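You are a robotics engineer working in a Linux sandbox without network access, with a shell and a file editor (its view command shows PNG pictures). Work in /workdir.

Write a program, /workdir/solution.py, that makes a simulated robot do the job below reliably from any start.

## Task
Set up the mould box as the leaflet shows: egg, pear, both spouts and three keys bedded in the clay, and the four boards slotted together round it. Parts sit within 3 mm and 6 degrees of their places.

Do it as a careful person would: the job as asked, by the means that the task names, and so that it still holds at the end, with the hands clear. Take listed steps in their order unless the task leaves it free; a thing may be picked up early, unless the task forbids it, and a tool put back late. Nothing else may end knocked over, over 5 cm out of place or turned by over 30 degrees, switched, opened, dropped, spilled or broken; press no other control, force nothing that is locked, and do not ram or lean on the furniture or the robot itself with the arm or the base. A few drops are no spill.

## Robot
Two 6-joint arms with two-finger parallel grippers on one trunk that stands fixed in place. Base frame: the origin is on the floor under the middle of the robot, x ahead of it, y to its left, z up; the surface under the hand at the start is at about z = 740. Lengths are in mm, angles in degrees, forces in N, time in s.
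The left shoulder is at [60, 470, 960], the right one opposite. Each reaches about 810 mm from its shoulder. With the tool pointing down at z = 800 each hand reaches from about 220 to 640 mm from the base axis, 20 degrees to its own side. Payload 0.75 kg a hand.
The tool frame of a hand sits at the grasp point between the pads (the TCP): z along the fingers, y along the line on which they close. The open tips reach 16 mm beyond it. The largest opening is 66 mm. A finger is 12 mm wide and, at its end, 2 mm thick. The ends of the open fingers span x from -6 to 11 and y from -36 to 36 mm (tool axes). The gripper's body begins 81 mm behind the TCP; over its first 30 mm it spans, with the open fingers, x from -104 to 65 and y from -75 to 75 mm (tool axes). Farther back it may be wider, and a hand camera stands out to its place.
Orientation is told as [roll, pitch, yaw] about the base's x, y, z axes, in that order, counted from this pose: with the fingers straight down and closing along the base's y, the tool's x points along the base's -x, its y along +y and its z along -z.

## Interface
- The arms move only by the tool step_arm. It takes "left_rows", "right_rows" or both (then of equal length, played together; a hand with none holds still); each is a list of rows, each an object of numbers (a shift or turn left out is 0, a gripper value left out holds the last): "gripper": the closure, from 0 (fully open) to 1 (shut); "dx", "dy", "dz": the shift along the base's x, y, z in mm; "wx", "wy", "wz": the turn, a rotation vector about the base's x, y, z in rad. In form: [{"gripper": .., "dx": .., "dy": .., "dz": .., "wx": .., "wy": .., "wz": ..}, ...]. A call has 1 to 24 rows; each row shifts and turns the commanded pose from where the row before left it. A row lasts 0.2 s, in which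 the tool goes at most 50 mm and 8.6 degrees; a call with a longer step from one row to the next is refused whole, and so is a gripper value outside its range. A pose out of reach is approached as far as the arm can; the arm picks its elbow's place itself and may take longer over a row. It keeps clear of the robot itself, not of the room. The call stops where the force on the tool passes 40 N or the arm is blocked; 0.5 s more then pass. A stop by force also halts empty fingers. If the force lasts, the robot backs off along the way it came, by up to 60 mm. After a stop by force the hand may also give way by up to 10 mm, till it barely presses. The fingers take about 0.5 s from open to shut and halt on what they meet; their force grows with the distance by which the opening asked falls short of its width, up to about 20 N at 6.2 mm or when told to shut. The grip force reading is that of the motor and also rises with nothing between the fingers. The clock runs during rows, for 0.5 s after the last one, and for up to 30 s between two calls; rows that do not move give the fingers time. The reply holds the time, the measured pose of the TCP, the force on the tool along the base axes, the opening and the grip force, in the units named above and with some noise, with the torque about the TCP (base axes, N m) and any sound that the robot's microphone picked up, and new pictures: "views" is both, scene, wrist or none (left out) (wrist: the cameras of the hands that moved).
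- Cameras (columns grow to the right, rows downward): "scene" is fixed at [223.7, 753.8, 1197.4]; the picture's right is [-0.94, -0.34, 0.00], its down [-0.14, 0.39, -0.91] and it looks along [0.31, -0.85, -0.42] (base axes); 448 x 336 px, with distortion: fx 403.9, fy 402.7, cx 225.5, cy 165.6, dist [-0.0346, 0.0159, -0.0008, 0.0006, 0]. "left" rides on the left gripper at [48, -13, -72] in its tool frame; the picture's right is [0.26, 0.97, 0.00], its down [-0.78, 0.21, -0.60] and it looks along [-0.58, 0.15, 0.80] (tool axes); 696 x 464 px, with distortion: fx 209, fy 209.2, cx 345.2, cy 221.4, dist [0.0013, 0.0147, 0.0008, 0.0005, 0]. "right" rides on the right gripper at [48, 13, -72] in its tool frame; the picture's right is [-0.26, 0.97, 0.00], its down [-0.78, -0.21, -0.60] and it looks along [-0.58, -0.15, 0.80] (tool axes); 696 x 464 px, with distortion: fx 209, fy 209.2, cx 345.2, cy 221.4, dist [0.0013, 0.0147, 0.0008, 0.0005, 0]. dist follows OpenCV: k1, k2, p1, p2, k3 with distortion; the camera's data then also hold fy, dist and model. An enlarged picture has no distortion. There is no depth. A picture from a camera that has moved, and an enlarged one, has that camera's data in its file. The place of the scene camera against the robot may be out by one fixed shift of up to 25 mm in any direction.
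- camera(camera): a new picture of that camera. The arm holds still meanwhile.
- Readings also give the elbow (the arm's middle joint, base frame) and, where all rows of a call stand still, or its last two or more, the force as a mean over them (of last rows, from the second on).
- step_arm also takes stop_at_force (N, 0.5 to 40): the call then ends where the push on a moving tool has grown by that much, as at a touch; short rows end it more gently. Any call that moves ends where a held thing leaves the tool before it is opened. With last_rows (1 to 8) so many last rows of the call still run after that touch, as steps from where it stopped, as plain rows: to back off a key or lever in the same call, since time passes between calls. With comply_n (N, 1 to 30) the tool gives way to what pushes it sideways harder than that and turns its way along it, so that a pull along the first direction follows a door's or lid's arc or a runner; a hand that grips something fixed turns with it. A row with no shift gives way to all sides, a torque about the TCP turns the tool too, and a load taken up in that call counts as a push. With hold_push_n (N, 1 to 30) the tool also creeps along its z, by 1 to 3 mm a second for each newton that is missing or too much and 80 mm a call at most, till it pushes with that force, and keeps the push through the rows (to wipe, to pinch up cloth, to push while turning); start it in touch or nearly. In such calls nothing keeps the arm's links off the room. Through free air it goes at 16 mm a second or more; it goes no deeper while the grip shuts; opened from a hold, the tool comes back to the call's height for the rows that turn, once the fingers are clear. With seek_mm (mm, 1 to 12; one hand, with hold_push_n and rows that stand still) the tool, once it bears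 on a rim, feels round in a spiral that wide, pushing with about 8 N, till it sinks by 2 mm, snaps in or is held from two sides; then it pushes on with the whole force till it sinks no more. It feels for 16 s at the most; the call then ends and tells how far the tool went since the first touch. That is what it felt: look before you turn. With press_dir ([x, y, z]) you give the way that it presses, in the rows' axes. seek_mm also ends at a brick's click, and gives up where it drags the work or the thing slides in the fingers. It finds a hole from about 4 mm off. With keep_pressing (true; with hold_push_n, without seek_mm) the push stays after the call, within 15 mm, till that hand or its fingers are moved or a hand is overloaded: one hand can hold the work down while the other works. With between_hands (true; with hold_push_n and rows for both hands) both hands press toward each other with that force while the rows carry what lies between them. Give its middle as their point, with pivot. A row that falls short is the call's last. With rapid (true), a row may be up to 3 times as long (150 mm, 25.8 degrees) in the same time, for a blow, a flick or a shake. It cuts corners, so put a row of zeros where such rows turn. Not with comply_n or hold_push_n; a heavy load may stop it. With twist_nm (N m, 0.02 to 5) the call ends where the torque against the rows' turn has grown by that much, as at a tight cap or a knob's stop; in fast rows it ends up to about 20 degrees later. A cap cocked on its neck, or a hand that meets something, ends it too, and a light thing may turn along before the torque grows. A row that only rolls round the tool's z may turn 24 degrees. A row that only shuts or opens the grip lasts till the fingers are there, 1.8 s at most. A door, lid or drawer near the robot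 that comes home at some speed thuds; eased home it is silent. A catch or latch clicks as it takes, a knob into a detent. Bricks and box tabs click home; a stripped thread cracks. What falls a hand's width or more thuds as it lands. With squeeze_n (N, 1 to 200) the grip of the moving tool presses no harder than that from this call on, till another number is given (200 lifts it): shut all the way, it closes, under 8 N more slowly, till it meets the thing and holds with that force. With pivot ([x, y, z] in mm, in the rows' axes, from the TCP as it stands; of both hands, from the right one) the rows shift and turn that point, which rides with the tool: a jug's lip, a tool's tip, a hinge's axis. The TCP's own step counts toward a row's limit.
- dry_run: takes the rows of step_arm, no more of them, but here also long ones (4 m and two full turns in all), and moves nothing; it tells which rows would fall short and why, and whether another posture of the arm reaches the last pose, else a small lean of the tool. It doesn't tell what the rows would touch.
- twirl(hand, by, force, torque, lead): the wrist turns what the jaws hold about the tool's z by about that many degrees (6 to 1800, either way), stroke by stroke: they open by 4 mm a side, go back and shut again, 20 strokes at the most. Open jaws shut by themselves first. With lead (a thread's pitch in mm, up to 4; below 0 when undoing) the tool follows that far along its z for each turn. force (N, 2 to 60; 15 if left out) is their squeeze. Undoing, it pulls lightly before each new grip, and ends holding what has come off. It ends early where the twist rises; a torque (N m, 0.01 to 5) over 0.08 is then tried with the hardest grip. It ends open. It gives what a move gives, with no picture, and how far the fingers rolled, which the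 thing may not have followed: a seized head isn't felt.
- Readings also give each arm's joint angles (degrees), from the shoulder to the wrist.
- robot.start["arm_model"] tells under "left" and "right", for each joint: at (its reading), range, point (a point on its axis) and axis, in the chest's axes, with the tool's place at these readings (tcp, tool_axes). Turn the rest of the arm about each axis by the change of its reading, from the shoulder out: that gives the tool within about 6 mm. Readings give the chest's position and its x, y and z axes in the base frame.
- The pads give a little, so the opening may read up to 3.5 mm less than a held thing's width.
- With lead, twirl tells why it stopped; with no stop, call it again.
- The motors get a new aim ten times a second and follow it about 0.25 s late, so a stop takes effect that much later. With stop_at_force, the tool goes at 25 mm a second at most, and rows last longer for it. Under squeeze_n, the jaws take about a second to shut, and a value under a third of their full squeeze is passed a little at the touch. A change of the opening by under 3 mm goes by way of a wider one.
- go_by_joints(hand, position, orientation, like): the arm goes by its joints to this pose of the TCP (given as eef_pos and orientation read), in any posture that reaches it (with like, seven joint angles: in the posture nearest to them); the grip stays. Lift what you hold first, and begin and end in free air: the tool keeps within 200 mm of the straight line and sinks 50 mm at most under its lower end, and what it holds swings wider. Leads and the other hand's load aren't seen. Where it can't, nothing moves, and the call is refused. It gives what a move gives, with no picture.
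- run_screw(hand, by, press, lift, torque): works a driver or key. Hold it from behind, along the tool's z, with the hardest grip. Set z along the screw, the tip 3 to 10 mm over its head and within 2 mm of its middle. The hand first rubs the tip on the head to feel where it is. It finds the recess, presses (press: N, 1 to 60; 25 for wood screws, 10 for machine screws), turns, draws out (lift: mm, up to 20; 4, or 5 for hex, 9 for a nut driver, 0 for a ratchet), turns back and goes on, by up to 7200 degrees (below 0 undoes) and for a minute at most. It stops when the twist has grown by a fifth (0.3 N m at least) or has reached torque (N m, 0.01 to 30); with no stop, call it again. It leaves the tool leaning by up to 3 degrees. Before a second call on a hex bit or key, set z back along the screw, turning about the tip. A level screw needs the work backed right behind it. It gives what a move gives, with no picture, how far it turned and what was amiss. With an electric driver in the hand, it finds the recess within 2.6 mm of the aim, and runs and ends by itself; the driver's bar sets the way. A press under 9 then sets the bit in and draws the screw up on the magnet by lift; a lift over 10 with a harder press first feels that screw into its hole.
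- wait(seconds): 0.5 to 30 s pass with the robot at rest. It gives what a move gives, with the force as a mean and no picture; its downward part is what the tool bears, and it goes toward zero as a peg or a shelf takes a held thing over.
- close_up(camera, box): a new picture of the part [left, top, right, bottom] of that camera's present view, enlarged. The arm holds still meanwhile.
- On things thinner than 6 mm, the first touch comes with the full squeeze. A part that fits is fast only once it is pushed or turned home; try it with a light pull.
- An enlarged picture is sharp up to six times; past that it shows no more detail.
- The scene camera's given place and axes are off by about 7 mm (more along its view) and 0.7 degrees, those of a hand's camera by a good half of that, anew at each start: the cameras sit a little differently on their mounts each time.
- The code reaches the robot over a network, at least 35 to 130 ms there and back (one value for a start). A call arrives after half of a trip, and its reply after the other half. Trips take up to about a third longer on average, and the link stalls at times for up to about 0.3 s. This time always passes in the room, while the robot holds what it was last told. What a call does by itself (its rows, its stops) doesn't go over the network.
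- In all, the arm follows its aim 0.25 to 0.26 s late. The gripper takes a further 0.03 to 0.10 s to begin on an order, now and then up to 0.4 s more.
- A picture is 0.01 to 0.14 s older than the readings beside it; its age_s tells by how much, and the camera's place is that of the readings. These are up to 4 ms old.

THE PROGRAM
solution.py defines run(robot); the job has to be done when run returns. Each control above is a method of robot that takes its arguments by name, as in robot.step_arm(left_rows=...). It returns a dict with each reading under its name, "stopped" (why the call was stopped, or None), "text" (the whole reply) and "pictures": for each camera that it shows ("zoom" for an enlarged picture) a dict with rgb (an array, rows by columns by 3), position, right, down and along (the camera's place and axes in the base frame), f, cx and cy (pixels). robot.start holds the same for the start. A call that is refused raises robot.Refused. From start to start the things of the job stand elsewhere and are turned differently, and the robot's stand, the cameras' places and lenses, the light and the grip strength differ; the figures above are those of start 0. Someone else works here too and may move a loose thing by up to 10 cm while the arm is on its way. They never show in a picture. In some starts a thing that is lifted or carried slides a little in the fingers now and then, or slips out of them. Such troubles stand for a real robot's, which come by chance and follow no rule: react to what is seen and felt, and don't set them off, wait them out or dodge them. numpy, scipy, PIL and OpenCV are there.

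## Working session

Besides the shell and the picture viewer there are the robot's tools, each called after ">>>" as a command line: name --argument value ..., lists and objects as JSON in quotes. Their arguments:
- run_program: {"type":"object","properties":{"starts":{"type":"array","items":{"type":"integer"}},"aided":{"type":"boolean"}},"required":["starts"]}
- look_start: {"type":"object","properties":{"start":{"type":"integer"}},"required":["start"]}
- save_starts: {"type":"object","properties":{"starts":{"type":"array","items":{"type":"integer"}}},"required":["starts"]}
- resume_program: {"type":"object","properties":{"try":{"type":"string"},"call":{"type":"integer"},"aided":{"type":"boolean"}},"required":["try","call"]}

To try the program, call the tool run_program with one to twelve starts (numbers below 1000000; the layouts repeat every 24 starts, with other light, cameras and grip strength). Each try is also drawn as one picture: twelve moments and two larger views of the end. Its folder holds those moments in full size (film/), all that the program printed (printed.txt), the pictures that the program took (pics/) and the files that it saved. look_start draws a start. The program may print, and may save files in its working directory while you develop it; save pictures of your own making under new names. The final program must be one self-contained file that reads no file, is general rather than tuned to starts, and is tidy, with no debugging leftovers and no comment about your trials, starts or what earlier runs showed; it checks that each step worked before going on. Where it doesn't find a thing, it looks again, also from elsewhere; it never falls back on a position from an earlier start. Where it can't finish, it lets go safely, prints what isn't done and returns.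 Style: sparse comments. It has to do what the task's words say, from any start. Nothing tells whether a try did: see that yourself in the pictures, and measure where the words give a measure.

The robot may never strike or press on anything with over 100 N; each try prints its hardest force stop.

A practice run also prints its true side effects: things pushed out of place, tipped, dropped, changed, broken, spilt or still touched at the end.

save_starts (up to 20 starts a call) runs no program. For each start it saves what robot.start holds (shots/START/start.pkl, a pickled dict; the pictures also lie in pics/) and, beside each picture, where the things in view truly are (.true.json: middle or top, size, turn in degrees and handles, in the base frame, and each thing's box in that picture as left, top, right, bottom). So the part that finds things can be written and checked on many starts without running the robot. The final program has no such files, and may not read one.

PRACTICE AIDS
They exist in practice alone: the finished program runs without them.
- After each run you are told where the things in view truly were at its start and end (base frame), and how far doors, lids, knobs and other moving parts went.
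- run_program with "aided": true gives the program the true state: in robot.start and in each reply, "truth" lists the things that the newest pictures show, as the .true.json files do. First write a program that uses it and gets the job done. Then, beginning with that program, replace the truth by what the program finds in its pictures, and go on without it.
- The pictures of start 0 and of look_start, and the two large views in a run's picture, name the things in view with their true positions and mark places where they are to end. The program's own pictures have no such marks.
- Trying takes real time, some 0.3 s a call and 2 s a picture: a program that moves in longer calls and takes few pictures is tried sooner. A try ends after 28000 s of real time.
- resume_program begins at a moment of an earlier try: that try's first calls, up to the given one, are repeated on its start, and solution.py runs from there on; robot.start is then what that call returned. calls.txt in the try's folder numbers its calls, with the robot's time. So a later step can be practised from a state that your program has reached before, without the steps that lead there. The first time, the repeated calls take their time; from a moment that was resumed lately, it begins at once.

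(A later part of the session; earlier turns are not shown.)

```bash
cd /workdir; wc -l dev/*.py; cat dev/p9_job.py
```

```text
     6 dev/an_fine.py
    18 dev/an_fric.py
    16 dev/an_lag.py
     9 dev/an_moves.py
    19 dev/an_noise.py
    58 dev/base0.py
    19 dev/build.py
     3 dev/cal.py
     4 dev/ed.py
    39 dev/expA.py
    78 dev/exp_cal.py
    20 dev/exp_grip.py
    18 dev/exp_rep.py
    36 dev/exp_survey.py
    22 dev/gripview.py
   132 dev/harness.py
    26 dev/kin0.py
     6 dev/lay.py
     5 dev/lay2.py
    39 dev/lib.py
   136 dev/p1_math.py
   146 dev/p2_shapes.py
    37 dev/p2a_colour.py
   161 dev/p3_fit.py
   168 dev/p4_things.py
   116 dev/p5_plan.py
   227 dev/p6_arm.py
   114 dev/p7_find.py
   364 dev/p8_world.py
   442 dev/p9_job.py
    20 dev/plot.py
    18 dev/plotlay.py
    37 dev/t_board.py
    39 dev/t_bundle.py
    20 dev/t_col.py
    38 dev/t_col2.py
    17 dev/t_draw.py
    17 dev/t_find.py
    36 dev/t_finger.py
    39 dev/t_kin.py
     3 dev/t_kin2.py
    14 dev/t_map.py
    23 dev/t_mould.py
    10 dev/t_mould2.py
    27 dev/t_parts.py
    26 dev/t_plan.py
    19 dev/t_prof.py
    19 dev/t_prof2.py
    22 dev/t_pull.py
    15 dev/t_rack.py
    12 dev/t_rack2.py
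     7 dev/t_tool.py
    24 dev/x_all.py
    10 dev/x_boards.py
    19 dev/x_fric.py
    19 dev/x_noise.py
    34 dev/x_spout.py
    23 dev/x_survey.py
  3091 total


# --------------------------------------------------------------------- the job

REGRASP = 5.0
# The way down into a place, as (outward, up) from it. A long board feels its way along the clay.
DESCENT = {"key": [(0, 14), (0, -1)],
           "long": [(3.5, 50), (3.5, 22), (-2.8, 20.5), (-2.2, 11), (-0.3, 6), (0, 0)],
           "short": [(0.5, 88), (0.5, 44), (0.8, 34), (1.8, 31), (1.5, 22), (0.3, -1)]}
# How far the mould or the rack may be drawn nearer and how much askew, and what speaks against it.
DRAWS = [(0, 0, 0)] + [(distance, turn * DEG, cost + 2 * bool(turn)) for distance, cost in ((38, 4), (80, 9), (120, 12)) for turn in (0, -20, 20)]


def offset(thing, place):
    """A thing's shift from its place, and its turn."""
    pose = nearest_turn(thing.kind, thing.pose, place)
    return pose[:3, 3] - place[:3, 3], norm(rotvec(pose[:3, :3] @ place[:3, :3].T))


class Job(World):

    # Planning

    def spots(self, kind):
        """Poses on free table in which a thing can be left for a new grip."""
        free = self.free.copy()
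        for shape, pose in self.bodies():
            free &= shape.distance(apply(inv(pose), np.dstack([GRID, np.full(free.shape, TABLE + 10)]))) > 6
        room = cv2.distanceTransform(np.uint8(free), cv2.DIST_L2, 5) * CELL
        poses = []
        for wanted in ((330, 0), (400, -220), (400, 220)):
            for height, rise in RESTS[kind]:
                for toward in np.arange(0, 180, 30) if kind in BOARDS else [0] if rise > 1 else np.arange(0, 360, 30):
                    along = rot(Z * toward * DEG)[:2, 0] / CELL
                    offsets = np.linspace(-90, 90, 7) if kind in BOARDS else [0]
                    least = np.min([np.roll(room, np.round(along * d).astype(int), (0, 1)) for d in offsets], 0)
                    cost = norm(GRID - wanted) + 1e4 * (least < (22 if kind in BOARDS else PARTS[kind].size + 22))
                    if cost.min() < 200:
                        at = np.r_[GRID[np.unravel_index(cost.argmin(), cost.shape)], TABLE + height]
                        poses.append(resting(at, toward * DEG, rise))
        return poses

    def stations(self, index, aside):
        """Where a thing may go next, its place first: the poses, each grasp's cost there, and the cost from there on."""
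        kind, place = PLACES[index]
        bodies = self.bodies(self.occupant(index))
        poses = [self.mould.pose @ place] + (self.spots(kind) if aside else [])
        table = np.array([np.concatenate([rate_grasps(arm.hand, kind, pose, bodies, True)[0] for arm in self.arms]) for pose in poses])
        legs = (table[:, None] + table).min(-1) + REGRASP
        onward = np.r_[0, legs[1:, 0]]
        onward[1:] = (legs + onward)[1:].min(1)
        return poses, table, onward

    def occupant(self, index):
        return next((thing for thing in self.things if thing.place == index), None)

    def plan(self, index):
        """The hand, the thing and the tool's frame to take it with, and the stations for its way."""
        kind = PLACES[index][0]
        things = [self.occupant(index)] if self.occupant(index) else [t for t in self.things if t.kind == kind and t.place is None]
        if not things:
            raise Trouble(f"no {kind} was found")
        picks = [[rate_grasps(arm.hand, kind, thing.pose, self.bodies(thing), False) for arm in self.arms] for thing in things]
        costs, frames = (np.array([np.concatenate([rated[k] for rated in pick]) for pick in picks]) for k in (0, 1))
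        for aside in (False, True):
            stations = _, table, onward = self.stations(index, aside)
            total = costs + (table + onward[:, None]).min(0)
            if total.min() < REGRASP + 4:
                break
        if not np.isfinite(total.min()):
            raise Trouble(f"no way to bring the {kind} to its place")
        which, grasp = np.unravel_index(total.argmin(), total.shape)
        self.detail = total.min()
        return self.arms[2 * grasp // total.shape[1]], things[which], frames[which, grasp], stations

    def delivery(self, arm, poses, onward):
        """For the grip as it is: the best station's cost and number, the thing's turn there and how much higher to let go."""
        kind = arm.held.kind
        frames = np.reshape(poses, (-1, 1, 4, 4)) @ turns(kind, 4) @ arm.grasp
        cost, raised = rate(arm.hand, kind, frames, self.bodies(), True)
        cost = cost + onward[:, None] + 0.15 * abs(inverse(arm.hand, frames)[0] - arm.goal).max(-1)
        if not np.isfinite(cost).any():
            raise Trouble(f"the {kind} can't be put down as it is held")
        station, turn = np.unravel_index(cost.argmin(), cost.shape)
        return station, turns(kind, 4)[turn], raised[station, turn]

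    # Handling

    def holds(self, arm):
        width = PINCH[arm.held.kind][1]
        return 0.55 * width - 1 < arm.gap < 1.3 * width + 6

    def check_grip(self, arm):
        if not self.holds(arm):
            raise Trouble(f"the {arm.held.kind} is not in the hand")

    def reach(self, arm, T):
        arm.move(backed(T, 42))
        arm.arrive(backed(T, 30), T[:3, 2], 1.6)
        arm.move(T, step=5)

    def close_in(self, arm, thing, T):
        """Bring the open fingers round a thing, after a new look at it."""
        kind, grasp = thing.kind, inv(thing.pose) @ T
        self.go(arm, backed(T, 60), PINCH[kind][1] + (24 if kind in BOARDS else 14))
        self.refit(arm, thing)
        if stride(thing.pose @ grasp, T, 15, 12 * DEG) > 1:
            raise Trouble(f"the {kind} has moved")
        self.reach(arm, thing.pose @ grasp)

    def look_at_held(self, arm):
        return arm.look() if arm.held.kind in BOARDS else arm.look_at(apply(arm.pose, 10 * Z), arm.held.shape.size + 10)

    def pick(self, arm, thing, T):
        self.close_in(arm, thing, T)
        grasp = inv(thing.pose) @ arm.pose
        middle = inv(grasp) @ np.r_[grasp[:3, 3] * [thing.kind in BOARDS, 0, 1], 1]
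        arm.grip(0, 4)
        arm.held, arm.grasp = thing, grasp @ frame(middle[1] * Y)
        arm.taken, thing.place, thing.seated = arm.grasp, None, None
        self.check_grip(arm)
        arm.move(lifted(arm.pose, 30 if thing.kind in PARTS or thing.slot is not None else 45), step=4)
        self.check_grip(arm)
        self.filled, thing.slot = [slot for slot in self.filled if slot != thing.slot], None
        self.fit_held(arm, [self.look_at_held(arm)])
        arm.taken = arm.grasp

    def withdraw(self, arm, wider):
        if wider:
            arm.grip(arm.gap + wider, 2)
        arm.move(backed(arm.pose, 12), step=3, hold=0)
        arm.move(backed(arm.target, 45), step=12, gap=OPEN)

    def release(self, arm, place=None):
        thing = arm.held
        thing.pose, thing.place, arm.held = arm.pose @ inv(arm.grasp), place, None
        self.withdraw(arm, 16 if thing.kind in BOARDS else 8)

    def lower(self, arm, stages, slack=4.8, along=0 * X):
        """Go down in short steps, keeping the place true `along`; false if the thing meets something before the end."""
        start, back = arm.target, 0 * X
        for stage in stages:
            count = int(stride(start, stage, 10, 1)) + 1
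            for T in (blend(start, stage, (i + 1) / count) for i in range(count)):
                arm.move(shifted(T, back), step=2.5)
                lag = (arm.pose - T)[:3, 3]
                if lag[2] > 6.5:
                    return arm.pose[2, 3] - stages[-1][2, 3] < slack
                if T[2, 3] - stages[-1][2, 3] > 44 and lag[2] < 2.5:
                    arm.learn()
                else:
                    back = back - 0.5 * (lag @ along) * along
            start = stage
        return lag[2] < slack

    def set_aside(self, arm, pose, raised):
        thing, standing = arm.held, abs(pose[2, 2]) > 0.9
        self.go(arm, lifted(pose @ arm.grasp, 25))
        self.check_grip(arm)
        with contextlib.suppress(Trouble):
            self.fit_held(arm, [self.look_at_held(arm)])
        T = lifted(pose @ arm.grasp, -2 if standing else raised)
        arm.arrive(lifted(T, 16), -Z, 1.6)
        self.lower(arm, [T])
        self.release(arm)
        thing.pose = frame([*thing.pose[:2, 3], pose[2, 3]], pose[:3, :3])

    def aim_for(self, index, mould):
        """A place's pose; for a short board, that of the slots as they stand."""
        kind, place = PLACES[index]
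        poses = [inv(self.mould.pose) @ t.pose for t in self.riders(self.mould) if t.kind == "long"]
        if kind == "short" and len(poses) == 2:
            side = np.sign(place[0, 3])
            ends = [apply(pose, (side * np.sign(pose[0, 0]) * SHORT_AT, 0, 20)) for pose in poses]
            ends = [np.r_[side * max(side * x, SHORT_AT - 0.8), y, place[2, 3]] for x, y, _ in ends]
            place = frame(np.mean(ends, 0), rot(Z * wrap(heading(ends[1] - ends[0]) - np.pi / 2, np.pi)) @ ACROSS)
        return mould @ place

    def insert(self, arm, index, turn, raised):
        kind, place = PLACES[index]
        way = [(out, max(up, raised - 1) if raised else up) for out, up in DESCENT.get(kind, [(0, raised + 10), (0, -1)])]

        def tools(mould):
            T, outward = self.aim_for(index, mould) @ turn @ arm.grasp, mould[:3, :3] @ unit(place[:3, 3] * [1, 1, 0])
            return [shifted(T, out * outward + up * Z) for out, up in way]

        self.go(arm, lifted(tools(self.mould.pose)[0], 0 if kind == "short" else 8))
        failures, settled = 0, False
        for _ in range(14):
            self.check_grip(arm)
            if failures or kind in BOARDS:
                self.watch(arm)
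            view = arm.look()
            mould = self.sight_mould(view)
            self.fit_held(arm, [view if kind in BOARDS else self.look_at_held(arm)] + self.from_aside(arm, mould))
            hover, *stages = tools(mould)
            miss = (arm.pose @ inv(arm.grasp))[:3, 3] - (hover @ inv(arm.grasp))[:3, 3]
            self.detail = miss, stride(arm.pose, hover, np.inf, DEG)
            if norm(miss[:2]) > 15:
                self.go(arm, lifted(hover, 8))
                continue
            if not settled or norm(miss[:2]) > 1.4 or stride(arm.pose, hover, np.inf, (2 if kind in BOARDS else 3) * DEG) > 1:
                settled = True
                arm.arrive(hover, -Z, 0.8, 6)
                if kind not in ("egg", "pear"):
                    continue
            if self.lower(arm, stages, 10 if kind in BOARDS else 4.8, self.mould.pose[:3, 0] * (kind == "long")):
                return self.release(arm, index)
            arm.move(hover, step=4)
            failures, settled = failures + 1, False
            if failures == 5:
                break
        raise Trouble(f"the {kind} doesn't go into its place")

    # Sliding things

    def shove(self, point, way, distance, top, moving):
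        """Push with the shut fingertips on an upright face, which they meet at the point and no more than `top` above it."""
        frames = np.tile(np.eye(4), (len(attitudes()), 1, 1))
        tips = (finger_points(0)[:, :3] - [PAD_X, 0, TIP]) @ attitudes().transpose(0, 2, 1)
        rise = -tips[..., 2].min(1)
        lead = np.where(tips[..., 2] + rise[:, None] < top, tips @ way, -np.inf).max(1)
        frames[:, :3, :3] = attitudes()
        frames[:, :3, 3] = point - attitudes() @ [PAD_X, 0, TIP] + np.outer(rise, Z) - np.outer(lead, way)
        starts, ends = frame(-10 * way) @ frames, frame(distance * way) @ frames
        points = np.r_[HOUSING_POINTS, finger_points(0)]
        staying = [body for body in self.bodies() if not any(body[1] is thing.pose for thing in moving)]
        room = np.minimum(clearance(starts, points, self.bodies()), clearance(ends, points, staying))
        cost = beyond(lead, 0, 6) + beyond(np.arccos(-attitudes()[:, 2, 2]), 0, 35 * DEG) + np.where(room > -0.5, beyond(-room, -1, 1), np.inf)
        costs = np.array([cost + np.max([strain(arm.hand, T) for T in (lifted(starts, 50), starts, ends)], 0)
                          + 0.4 * abs(inverse(arm.hand, starts)[0] - arm.goal).max(1) for arm in self.arms])
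        if not np.isfinite(costs.min()):
            raise Trouble("no hand can push there")
        which, best = np.unravel_index(costs.argmin(), costs.shape)
        arm = self.arms[which]
        self.go(arm, lifted(starts[best], 50), 0)
        arm.move(lifted(starts[best], 30))
        arm.arrive(lifted(starts[best], 20), -Z, 1.6)
        if not self.lower(arm, [starts[best]]):
            raise Trouble("the fingers met something on their way down")
        arm.slide(ends[best])
        arm.move(shifted(arm.pose, 3 * Z - 8 * way), step=3, hold=0)
        arm.move(lifted(arm.target, 55), step=12)
        arm.grip(OPEN)
        return arm

    def drag(self, arm, base, shift, gap):
        """Pinch what is between the fingers and draw the base along by it."""
        arm.grip(gap, 4)
        start = arm.pose
        arm.slide(shifted(start, shift))
        moved = (arm.pose - start)[:3, 3] * [1, 1, 0]
        arm.move(arm.pose)
        self.withdraw(arm, 7)
        self.relocate(base, shifted(base.pose, moved))

    def best_draw(self, base, way, burden):
        """The shift of the mould or the rack that eases the work most and meets least on its way."""
        moving = [base, *self.riders(base)]
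        points = with_margin(np.concatenate([apply(t.pose, t.shape.edges[::4, :3]) for t in moving]), 0)
        staying = [body for body in self.bodies() if not any(body[1] is t.pose for t in moving)]
        best = np.inf, None
        for distance, turn, cost in DRAWS:
            shift = distance * rot(Z * turn) @ way
            for shape, pose in staying:
                room = clearance(np.array([frame(t * shift) for t in np.linspace(0, 1, 7)]), points, [(shape, pose)], 0)
                cost += (room.min() < min(room[0] - 2, 8)) * (4 if isinstance(shape, Turned) else 30)
            if cost < best[0]:
                best = min(best, (cost + burden(shift), shift), key=lambda option: option[0])
            self.detail = log("draw", base.kind, distance, turn / DEG, cost, best[0])
        return best[1]

    def draw_mould(self):
        """Draw the mould nearer if its far side is hard to reach; true if it isn't."""
        def burden(shift):
            pose, taker = shifted(self.mould.pose, shift), self.arms[int(self.rack.pose[1, 3] < 0)]
            return sum(min(40, *(rate_grasps(arm.hand, kind, pose @ place, [(MOULD, pose), PLATFORM], True)[0].min()
                                 + REGRASP * (arm is not taker) for arm in self.arms)) for kind, place in PLACES if kind in BOARDS)

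        side = min((X, -X, Y, -Y), key=lambda side: self.mould.pose[0, :3] @ side)
        shift = self.best_draw(self.mould, self.mould.pose[:3, :3] @ side, burden)
        if not shift.any():
            return True
        point, width = (74.5 * side + BATTEN_TOP * Z, 12) if side[1] else (59.5 * side + 10 * Y + CLAY_TOP * Z, 18)
        handle = frame(point, rot(Z * (heading(side) - np.pi / 2)))
        holds = np.array([handle @ pinch(0 * Z, 8, pitch * DEG, flip) for pitch in range(-30, 31, 10) for flip in (0, np.pi)])
        frames = self.mould.pose @ holds
        cost = beyond(np.arccos(-frames[:, 2, 2]), 0, 25 * DEG) + 99 * (clearance(frames, HOUSING_POINTS, self.bodies()) < 0)
        costs = np.array([cost + np.max([strain(arm.hand, frame(step) @ frames) for step in (0 * Z, 60 * Z, shift)], 0) for arm in self.arms])
        if not np.isfinite(costs.min()):
            return True
        which, best = np.unravel_index(costs.argmin(), costs.shape)
        arm, goal = self.arms[which], self.mould.pose[:3, 3] + shift
        self.go(arm, backed(frames[best], 60), width + 7)
        self.reach(arm, self.sight_mould(arm.look()) @ holds[best])
        self.drag(arm, self.mould, shift, width - 4)
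        self.sight_mould(arm.look())
        return norm(self.mould.pose[:3, 3] - goal) < 25

    def draw_rack(self):
        """Draw the rack nearer if a board in it is hard to reach; true if none is."""
        boards = self.riders(self.rack)

        def costs(board, shift):
            others = [(t.shape, shifted(t.pose, shift)) for t in boards if t is not board] + [PLATFORM]
            rated = [rate_grasps(arm.hand, board.kind, shifted(board.pose, shift), others, False) for arm in self.arms]
            return [np.concatenate([part[k] for part in rated]) for k in (0, 1)]

        shift = self.best_draw(self.rack, self.rack.pose[:3, 1] * -np.sign(self.rack.pose[0, 1]),
                               lambda shift: sum(min(costs(board, shift)[0].min(), 40) for board in boards))
        if not shift.any():
            return True
        board = max(boards, key=lambda board: board.pose[:3, 3] @ shift)
        cost, frames = costs(board, 0 * X)
        cost = cost + costs(board, shift)[0] + (apply(inv(board.pose), frames[:, :3, 3])[:, 0] / 12)**2
        if not np.isfinite(cost.min()):
            return True
        arm = self.arms[2 * cost.argmin() // len(cost)]
        self.close_in(arm, board, frames[cost.argmin()])
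        self.drag(arm, self.rack, shift, 0)
        self.refit(arm, board)

    def restore(self, base, home):
        """Push the mould or the rack back if it was drawn far; true once it is near where it stood."""
        back = (home - base.pose)[:3, 3]
        if norm(back) < 40:
            return True
        side = min((X, -X, Y, -Y), key=lambda side: base.pose[:3, :3] @ side @ back)
        way = -base.pose[:3, :3] @ side
        point = side * [110, 100, 0] + 8 * Z if base is self.mould else side * [40, 84.3, 0] + 15 * Z
        self.shove(apply(base.pose, point), way, back @ way - 8, 12, [base, *self.riders(base)])
        self.relocate(base, shifted(base.pose, (back @ way - 8) * way))
        if base is self.mould:
            self.sight_mould(self.face(apply(base.pose, 40 * Z), 260).look())
        elif not self.sight_rack(base.pose):
            raise Trouble("the rack doesn't show clearly")

    # Checking

    def inspect(self, arm, things):
        """Measure things that have been put in their places."""
        wide = arm.look()
        mould = self.sight_mould(wide)
        aside, move = self.from_aside(arm, mould), mould @ inv(self.mould.pose)
        for thing in things:
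            kind, place = PLACES[thing.place]
            guess = nearest_turn(kind, mould @ place, thing.pose)
            others = [(shape, lifted(move @ pose, -(shape is MOULD and kind in PARTS))) for shape, pose in self.bodies(thing)]
            if kind in BOARDS:
                views, sigma, guesses = [wide] + aside, [2, 1, 1.5, 0.02, 0.012, 0.01], [guess, lifted(guess, 6), thing.pose]
            else:
                views, sigma = [arm.look_at(guess[:3, 3], thing.shape.size + 18)] + aside, [2, 2, 1.5, 0.03, 0.03, 1e-3]
                guesses = [guess, *[guess @ frame(out * Z) for out in ((5, 10) if kind == "spout" else (5,))], thing.pose]
            fit = best_fit(views, thing.shape, guesses, sigma, 6, others, enough=0.88)
            if fit.support < 0.6 and kind in PARTS:
                fit = self.identify(views[0], kind, guess[:3, 3], others) or fit
            if fit.support < 0.5:
                self.forget(thing)
                raise Trouble(f"the {kind} is not in its place")
            thing.pose = inv(move) @ fit.pose
            shift, turn = offset(thing, self.mould.pose @ place)
            shift = shift @ self.mould.pose[:3, :3]
            plan = shift[:2] * ({"long": (1, 0.5), "short": (0.6, 0.8)}.get(kind, 1))
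            thing.seated = bool(norm(plan) < 2.6 and abs(shift[2] - 0.7) < 2.8 and turn < 6 * DEG and (kind != "spout" or shift[1] < 1.8))
            self.detail = self.detail_hook(thing, fit, views, shift, turn)
            if thing.seated and kind in BOARDS:
                along, across, _ = shift @ place[:3, :3]
                thing.pose = self.mould.pose @ place @ frame((along, np.clip(across, -0.5, 0.5), 0))

    def survey(self, things):
        self.inspect(self.face(apply(self.mould.pose, 40 * Z), 230), things)

    # The whole

    def advance(self, index):
        """One step toward filling a place; true once it is filled."""
        thing, (kind, place) = self.occupant(index), PLACES[index]
        if thing and thing.seated is None:
            self.survey([thing])
        if thing and thing.seated:
            return True
        if thing and kind == "spout":
            shift, turn = offset(thing, self.mould.pose @ place)
            x, y, z = shift @ self.mould.pose[:3, :3]
            if abs(x) < 4 and y > 1 and z < 3 and turn < 15 * DEG:
                thing.seated = None
                point = apply(self.mould.pose, place[:3, 3] + [0, y + 13.6, 1.5])
                return self.inspect(self.shove(point, -self.mould.pose[:3, 1], y + 2.2, 11, [thing]), [thing])
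        arm, thing, T, (poses, _, onward) = self.plan(index)
        self.pick(arm, thing, T)
        station, turn, raised = self.delivery(arm, poses, onward)
        if station:
            self.set_aside(arm, poses[station] @ turn, raised)
        else:
            self.insert(arm, index, turn, raised)
            self.inspect(arm, [thing])

    def put_away(self, arm):
        """Free a hand that still has a thing."""
        thing = arm.held
        if not self.holds(arm):
            arm.held, thing.slot = None, None
            self.forget(thing)
            return
        if arm.pose[2, 3] < TABLE + (170 if thing.kind in BOARDS else 80):
            arm.follow(np.linspace(arm.goal, arm.raised(arm.goal, 50), 9)[1:])
        poses = self.spots(thing.kind)
        station, turn, raised = self.delivery(arm, poses, np.zeros(len(poses)))
        self.set_aside(arm, poses[station] @ turn, raised)

    def recover(self):
        for arm in self.arms:
            if arm.held:
                self.put_away(arm)
            if arm.pose[2, 3] < TABLE + 95:
                arm.grip(arm.gap + 6)
                arm.follow(np.linspace(arm.goal, arm.raised(arm.goal, 50), 9)[1:])
        if not self.rack or any(map(self.lacking, STOCK)):
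            self.take_stock()

    def persist(self, step, *arguments, tries=10):
        """Repeat a step till it tells that it is done, clearing up after each mishap."""
        trouble = None
        for _ in range(tries):
            try:
                if trouble:
                    self.recover()
                    trouble = None
                if step(*arguments):
                    return
            except (Trouble, self.robot.Refused) as error:
                trouble = error
                print(f"Trying again: {error}")
                self.detail = troubled(error)
        raise Trouble(trouble or "it would not come right")

    def complete(self, count):
        """Fill the first so many places, and see that all of them hold."""
        for index in range(count):
            self.persist(self.advance, index)
        self.survey(self.riders(self.mould))
        return all(thing.seated for thing in self.riders(self.mould))
```

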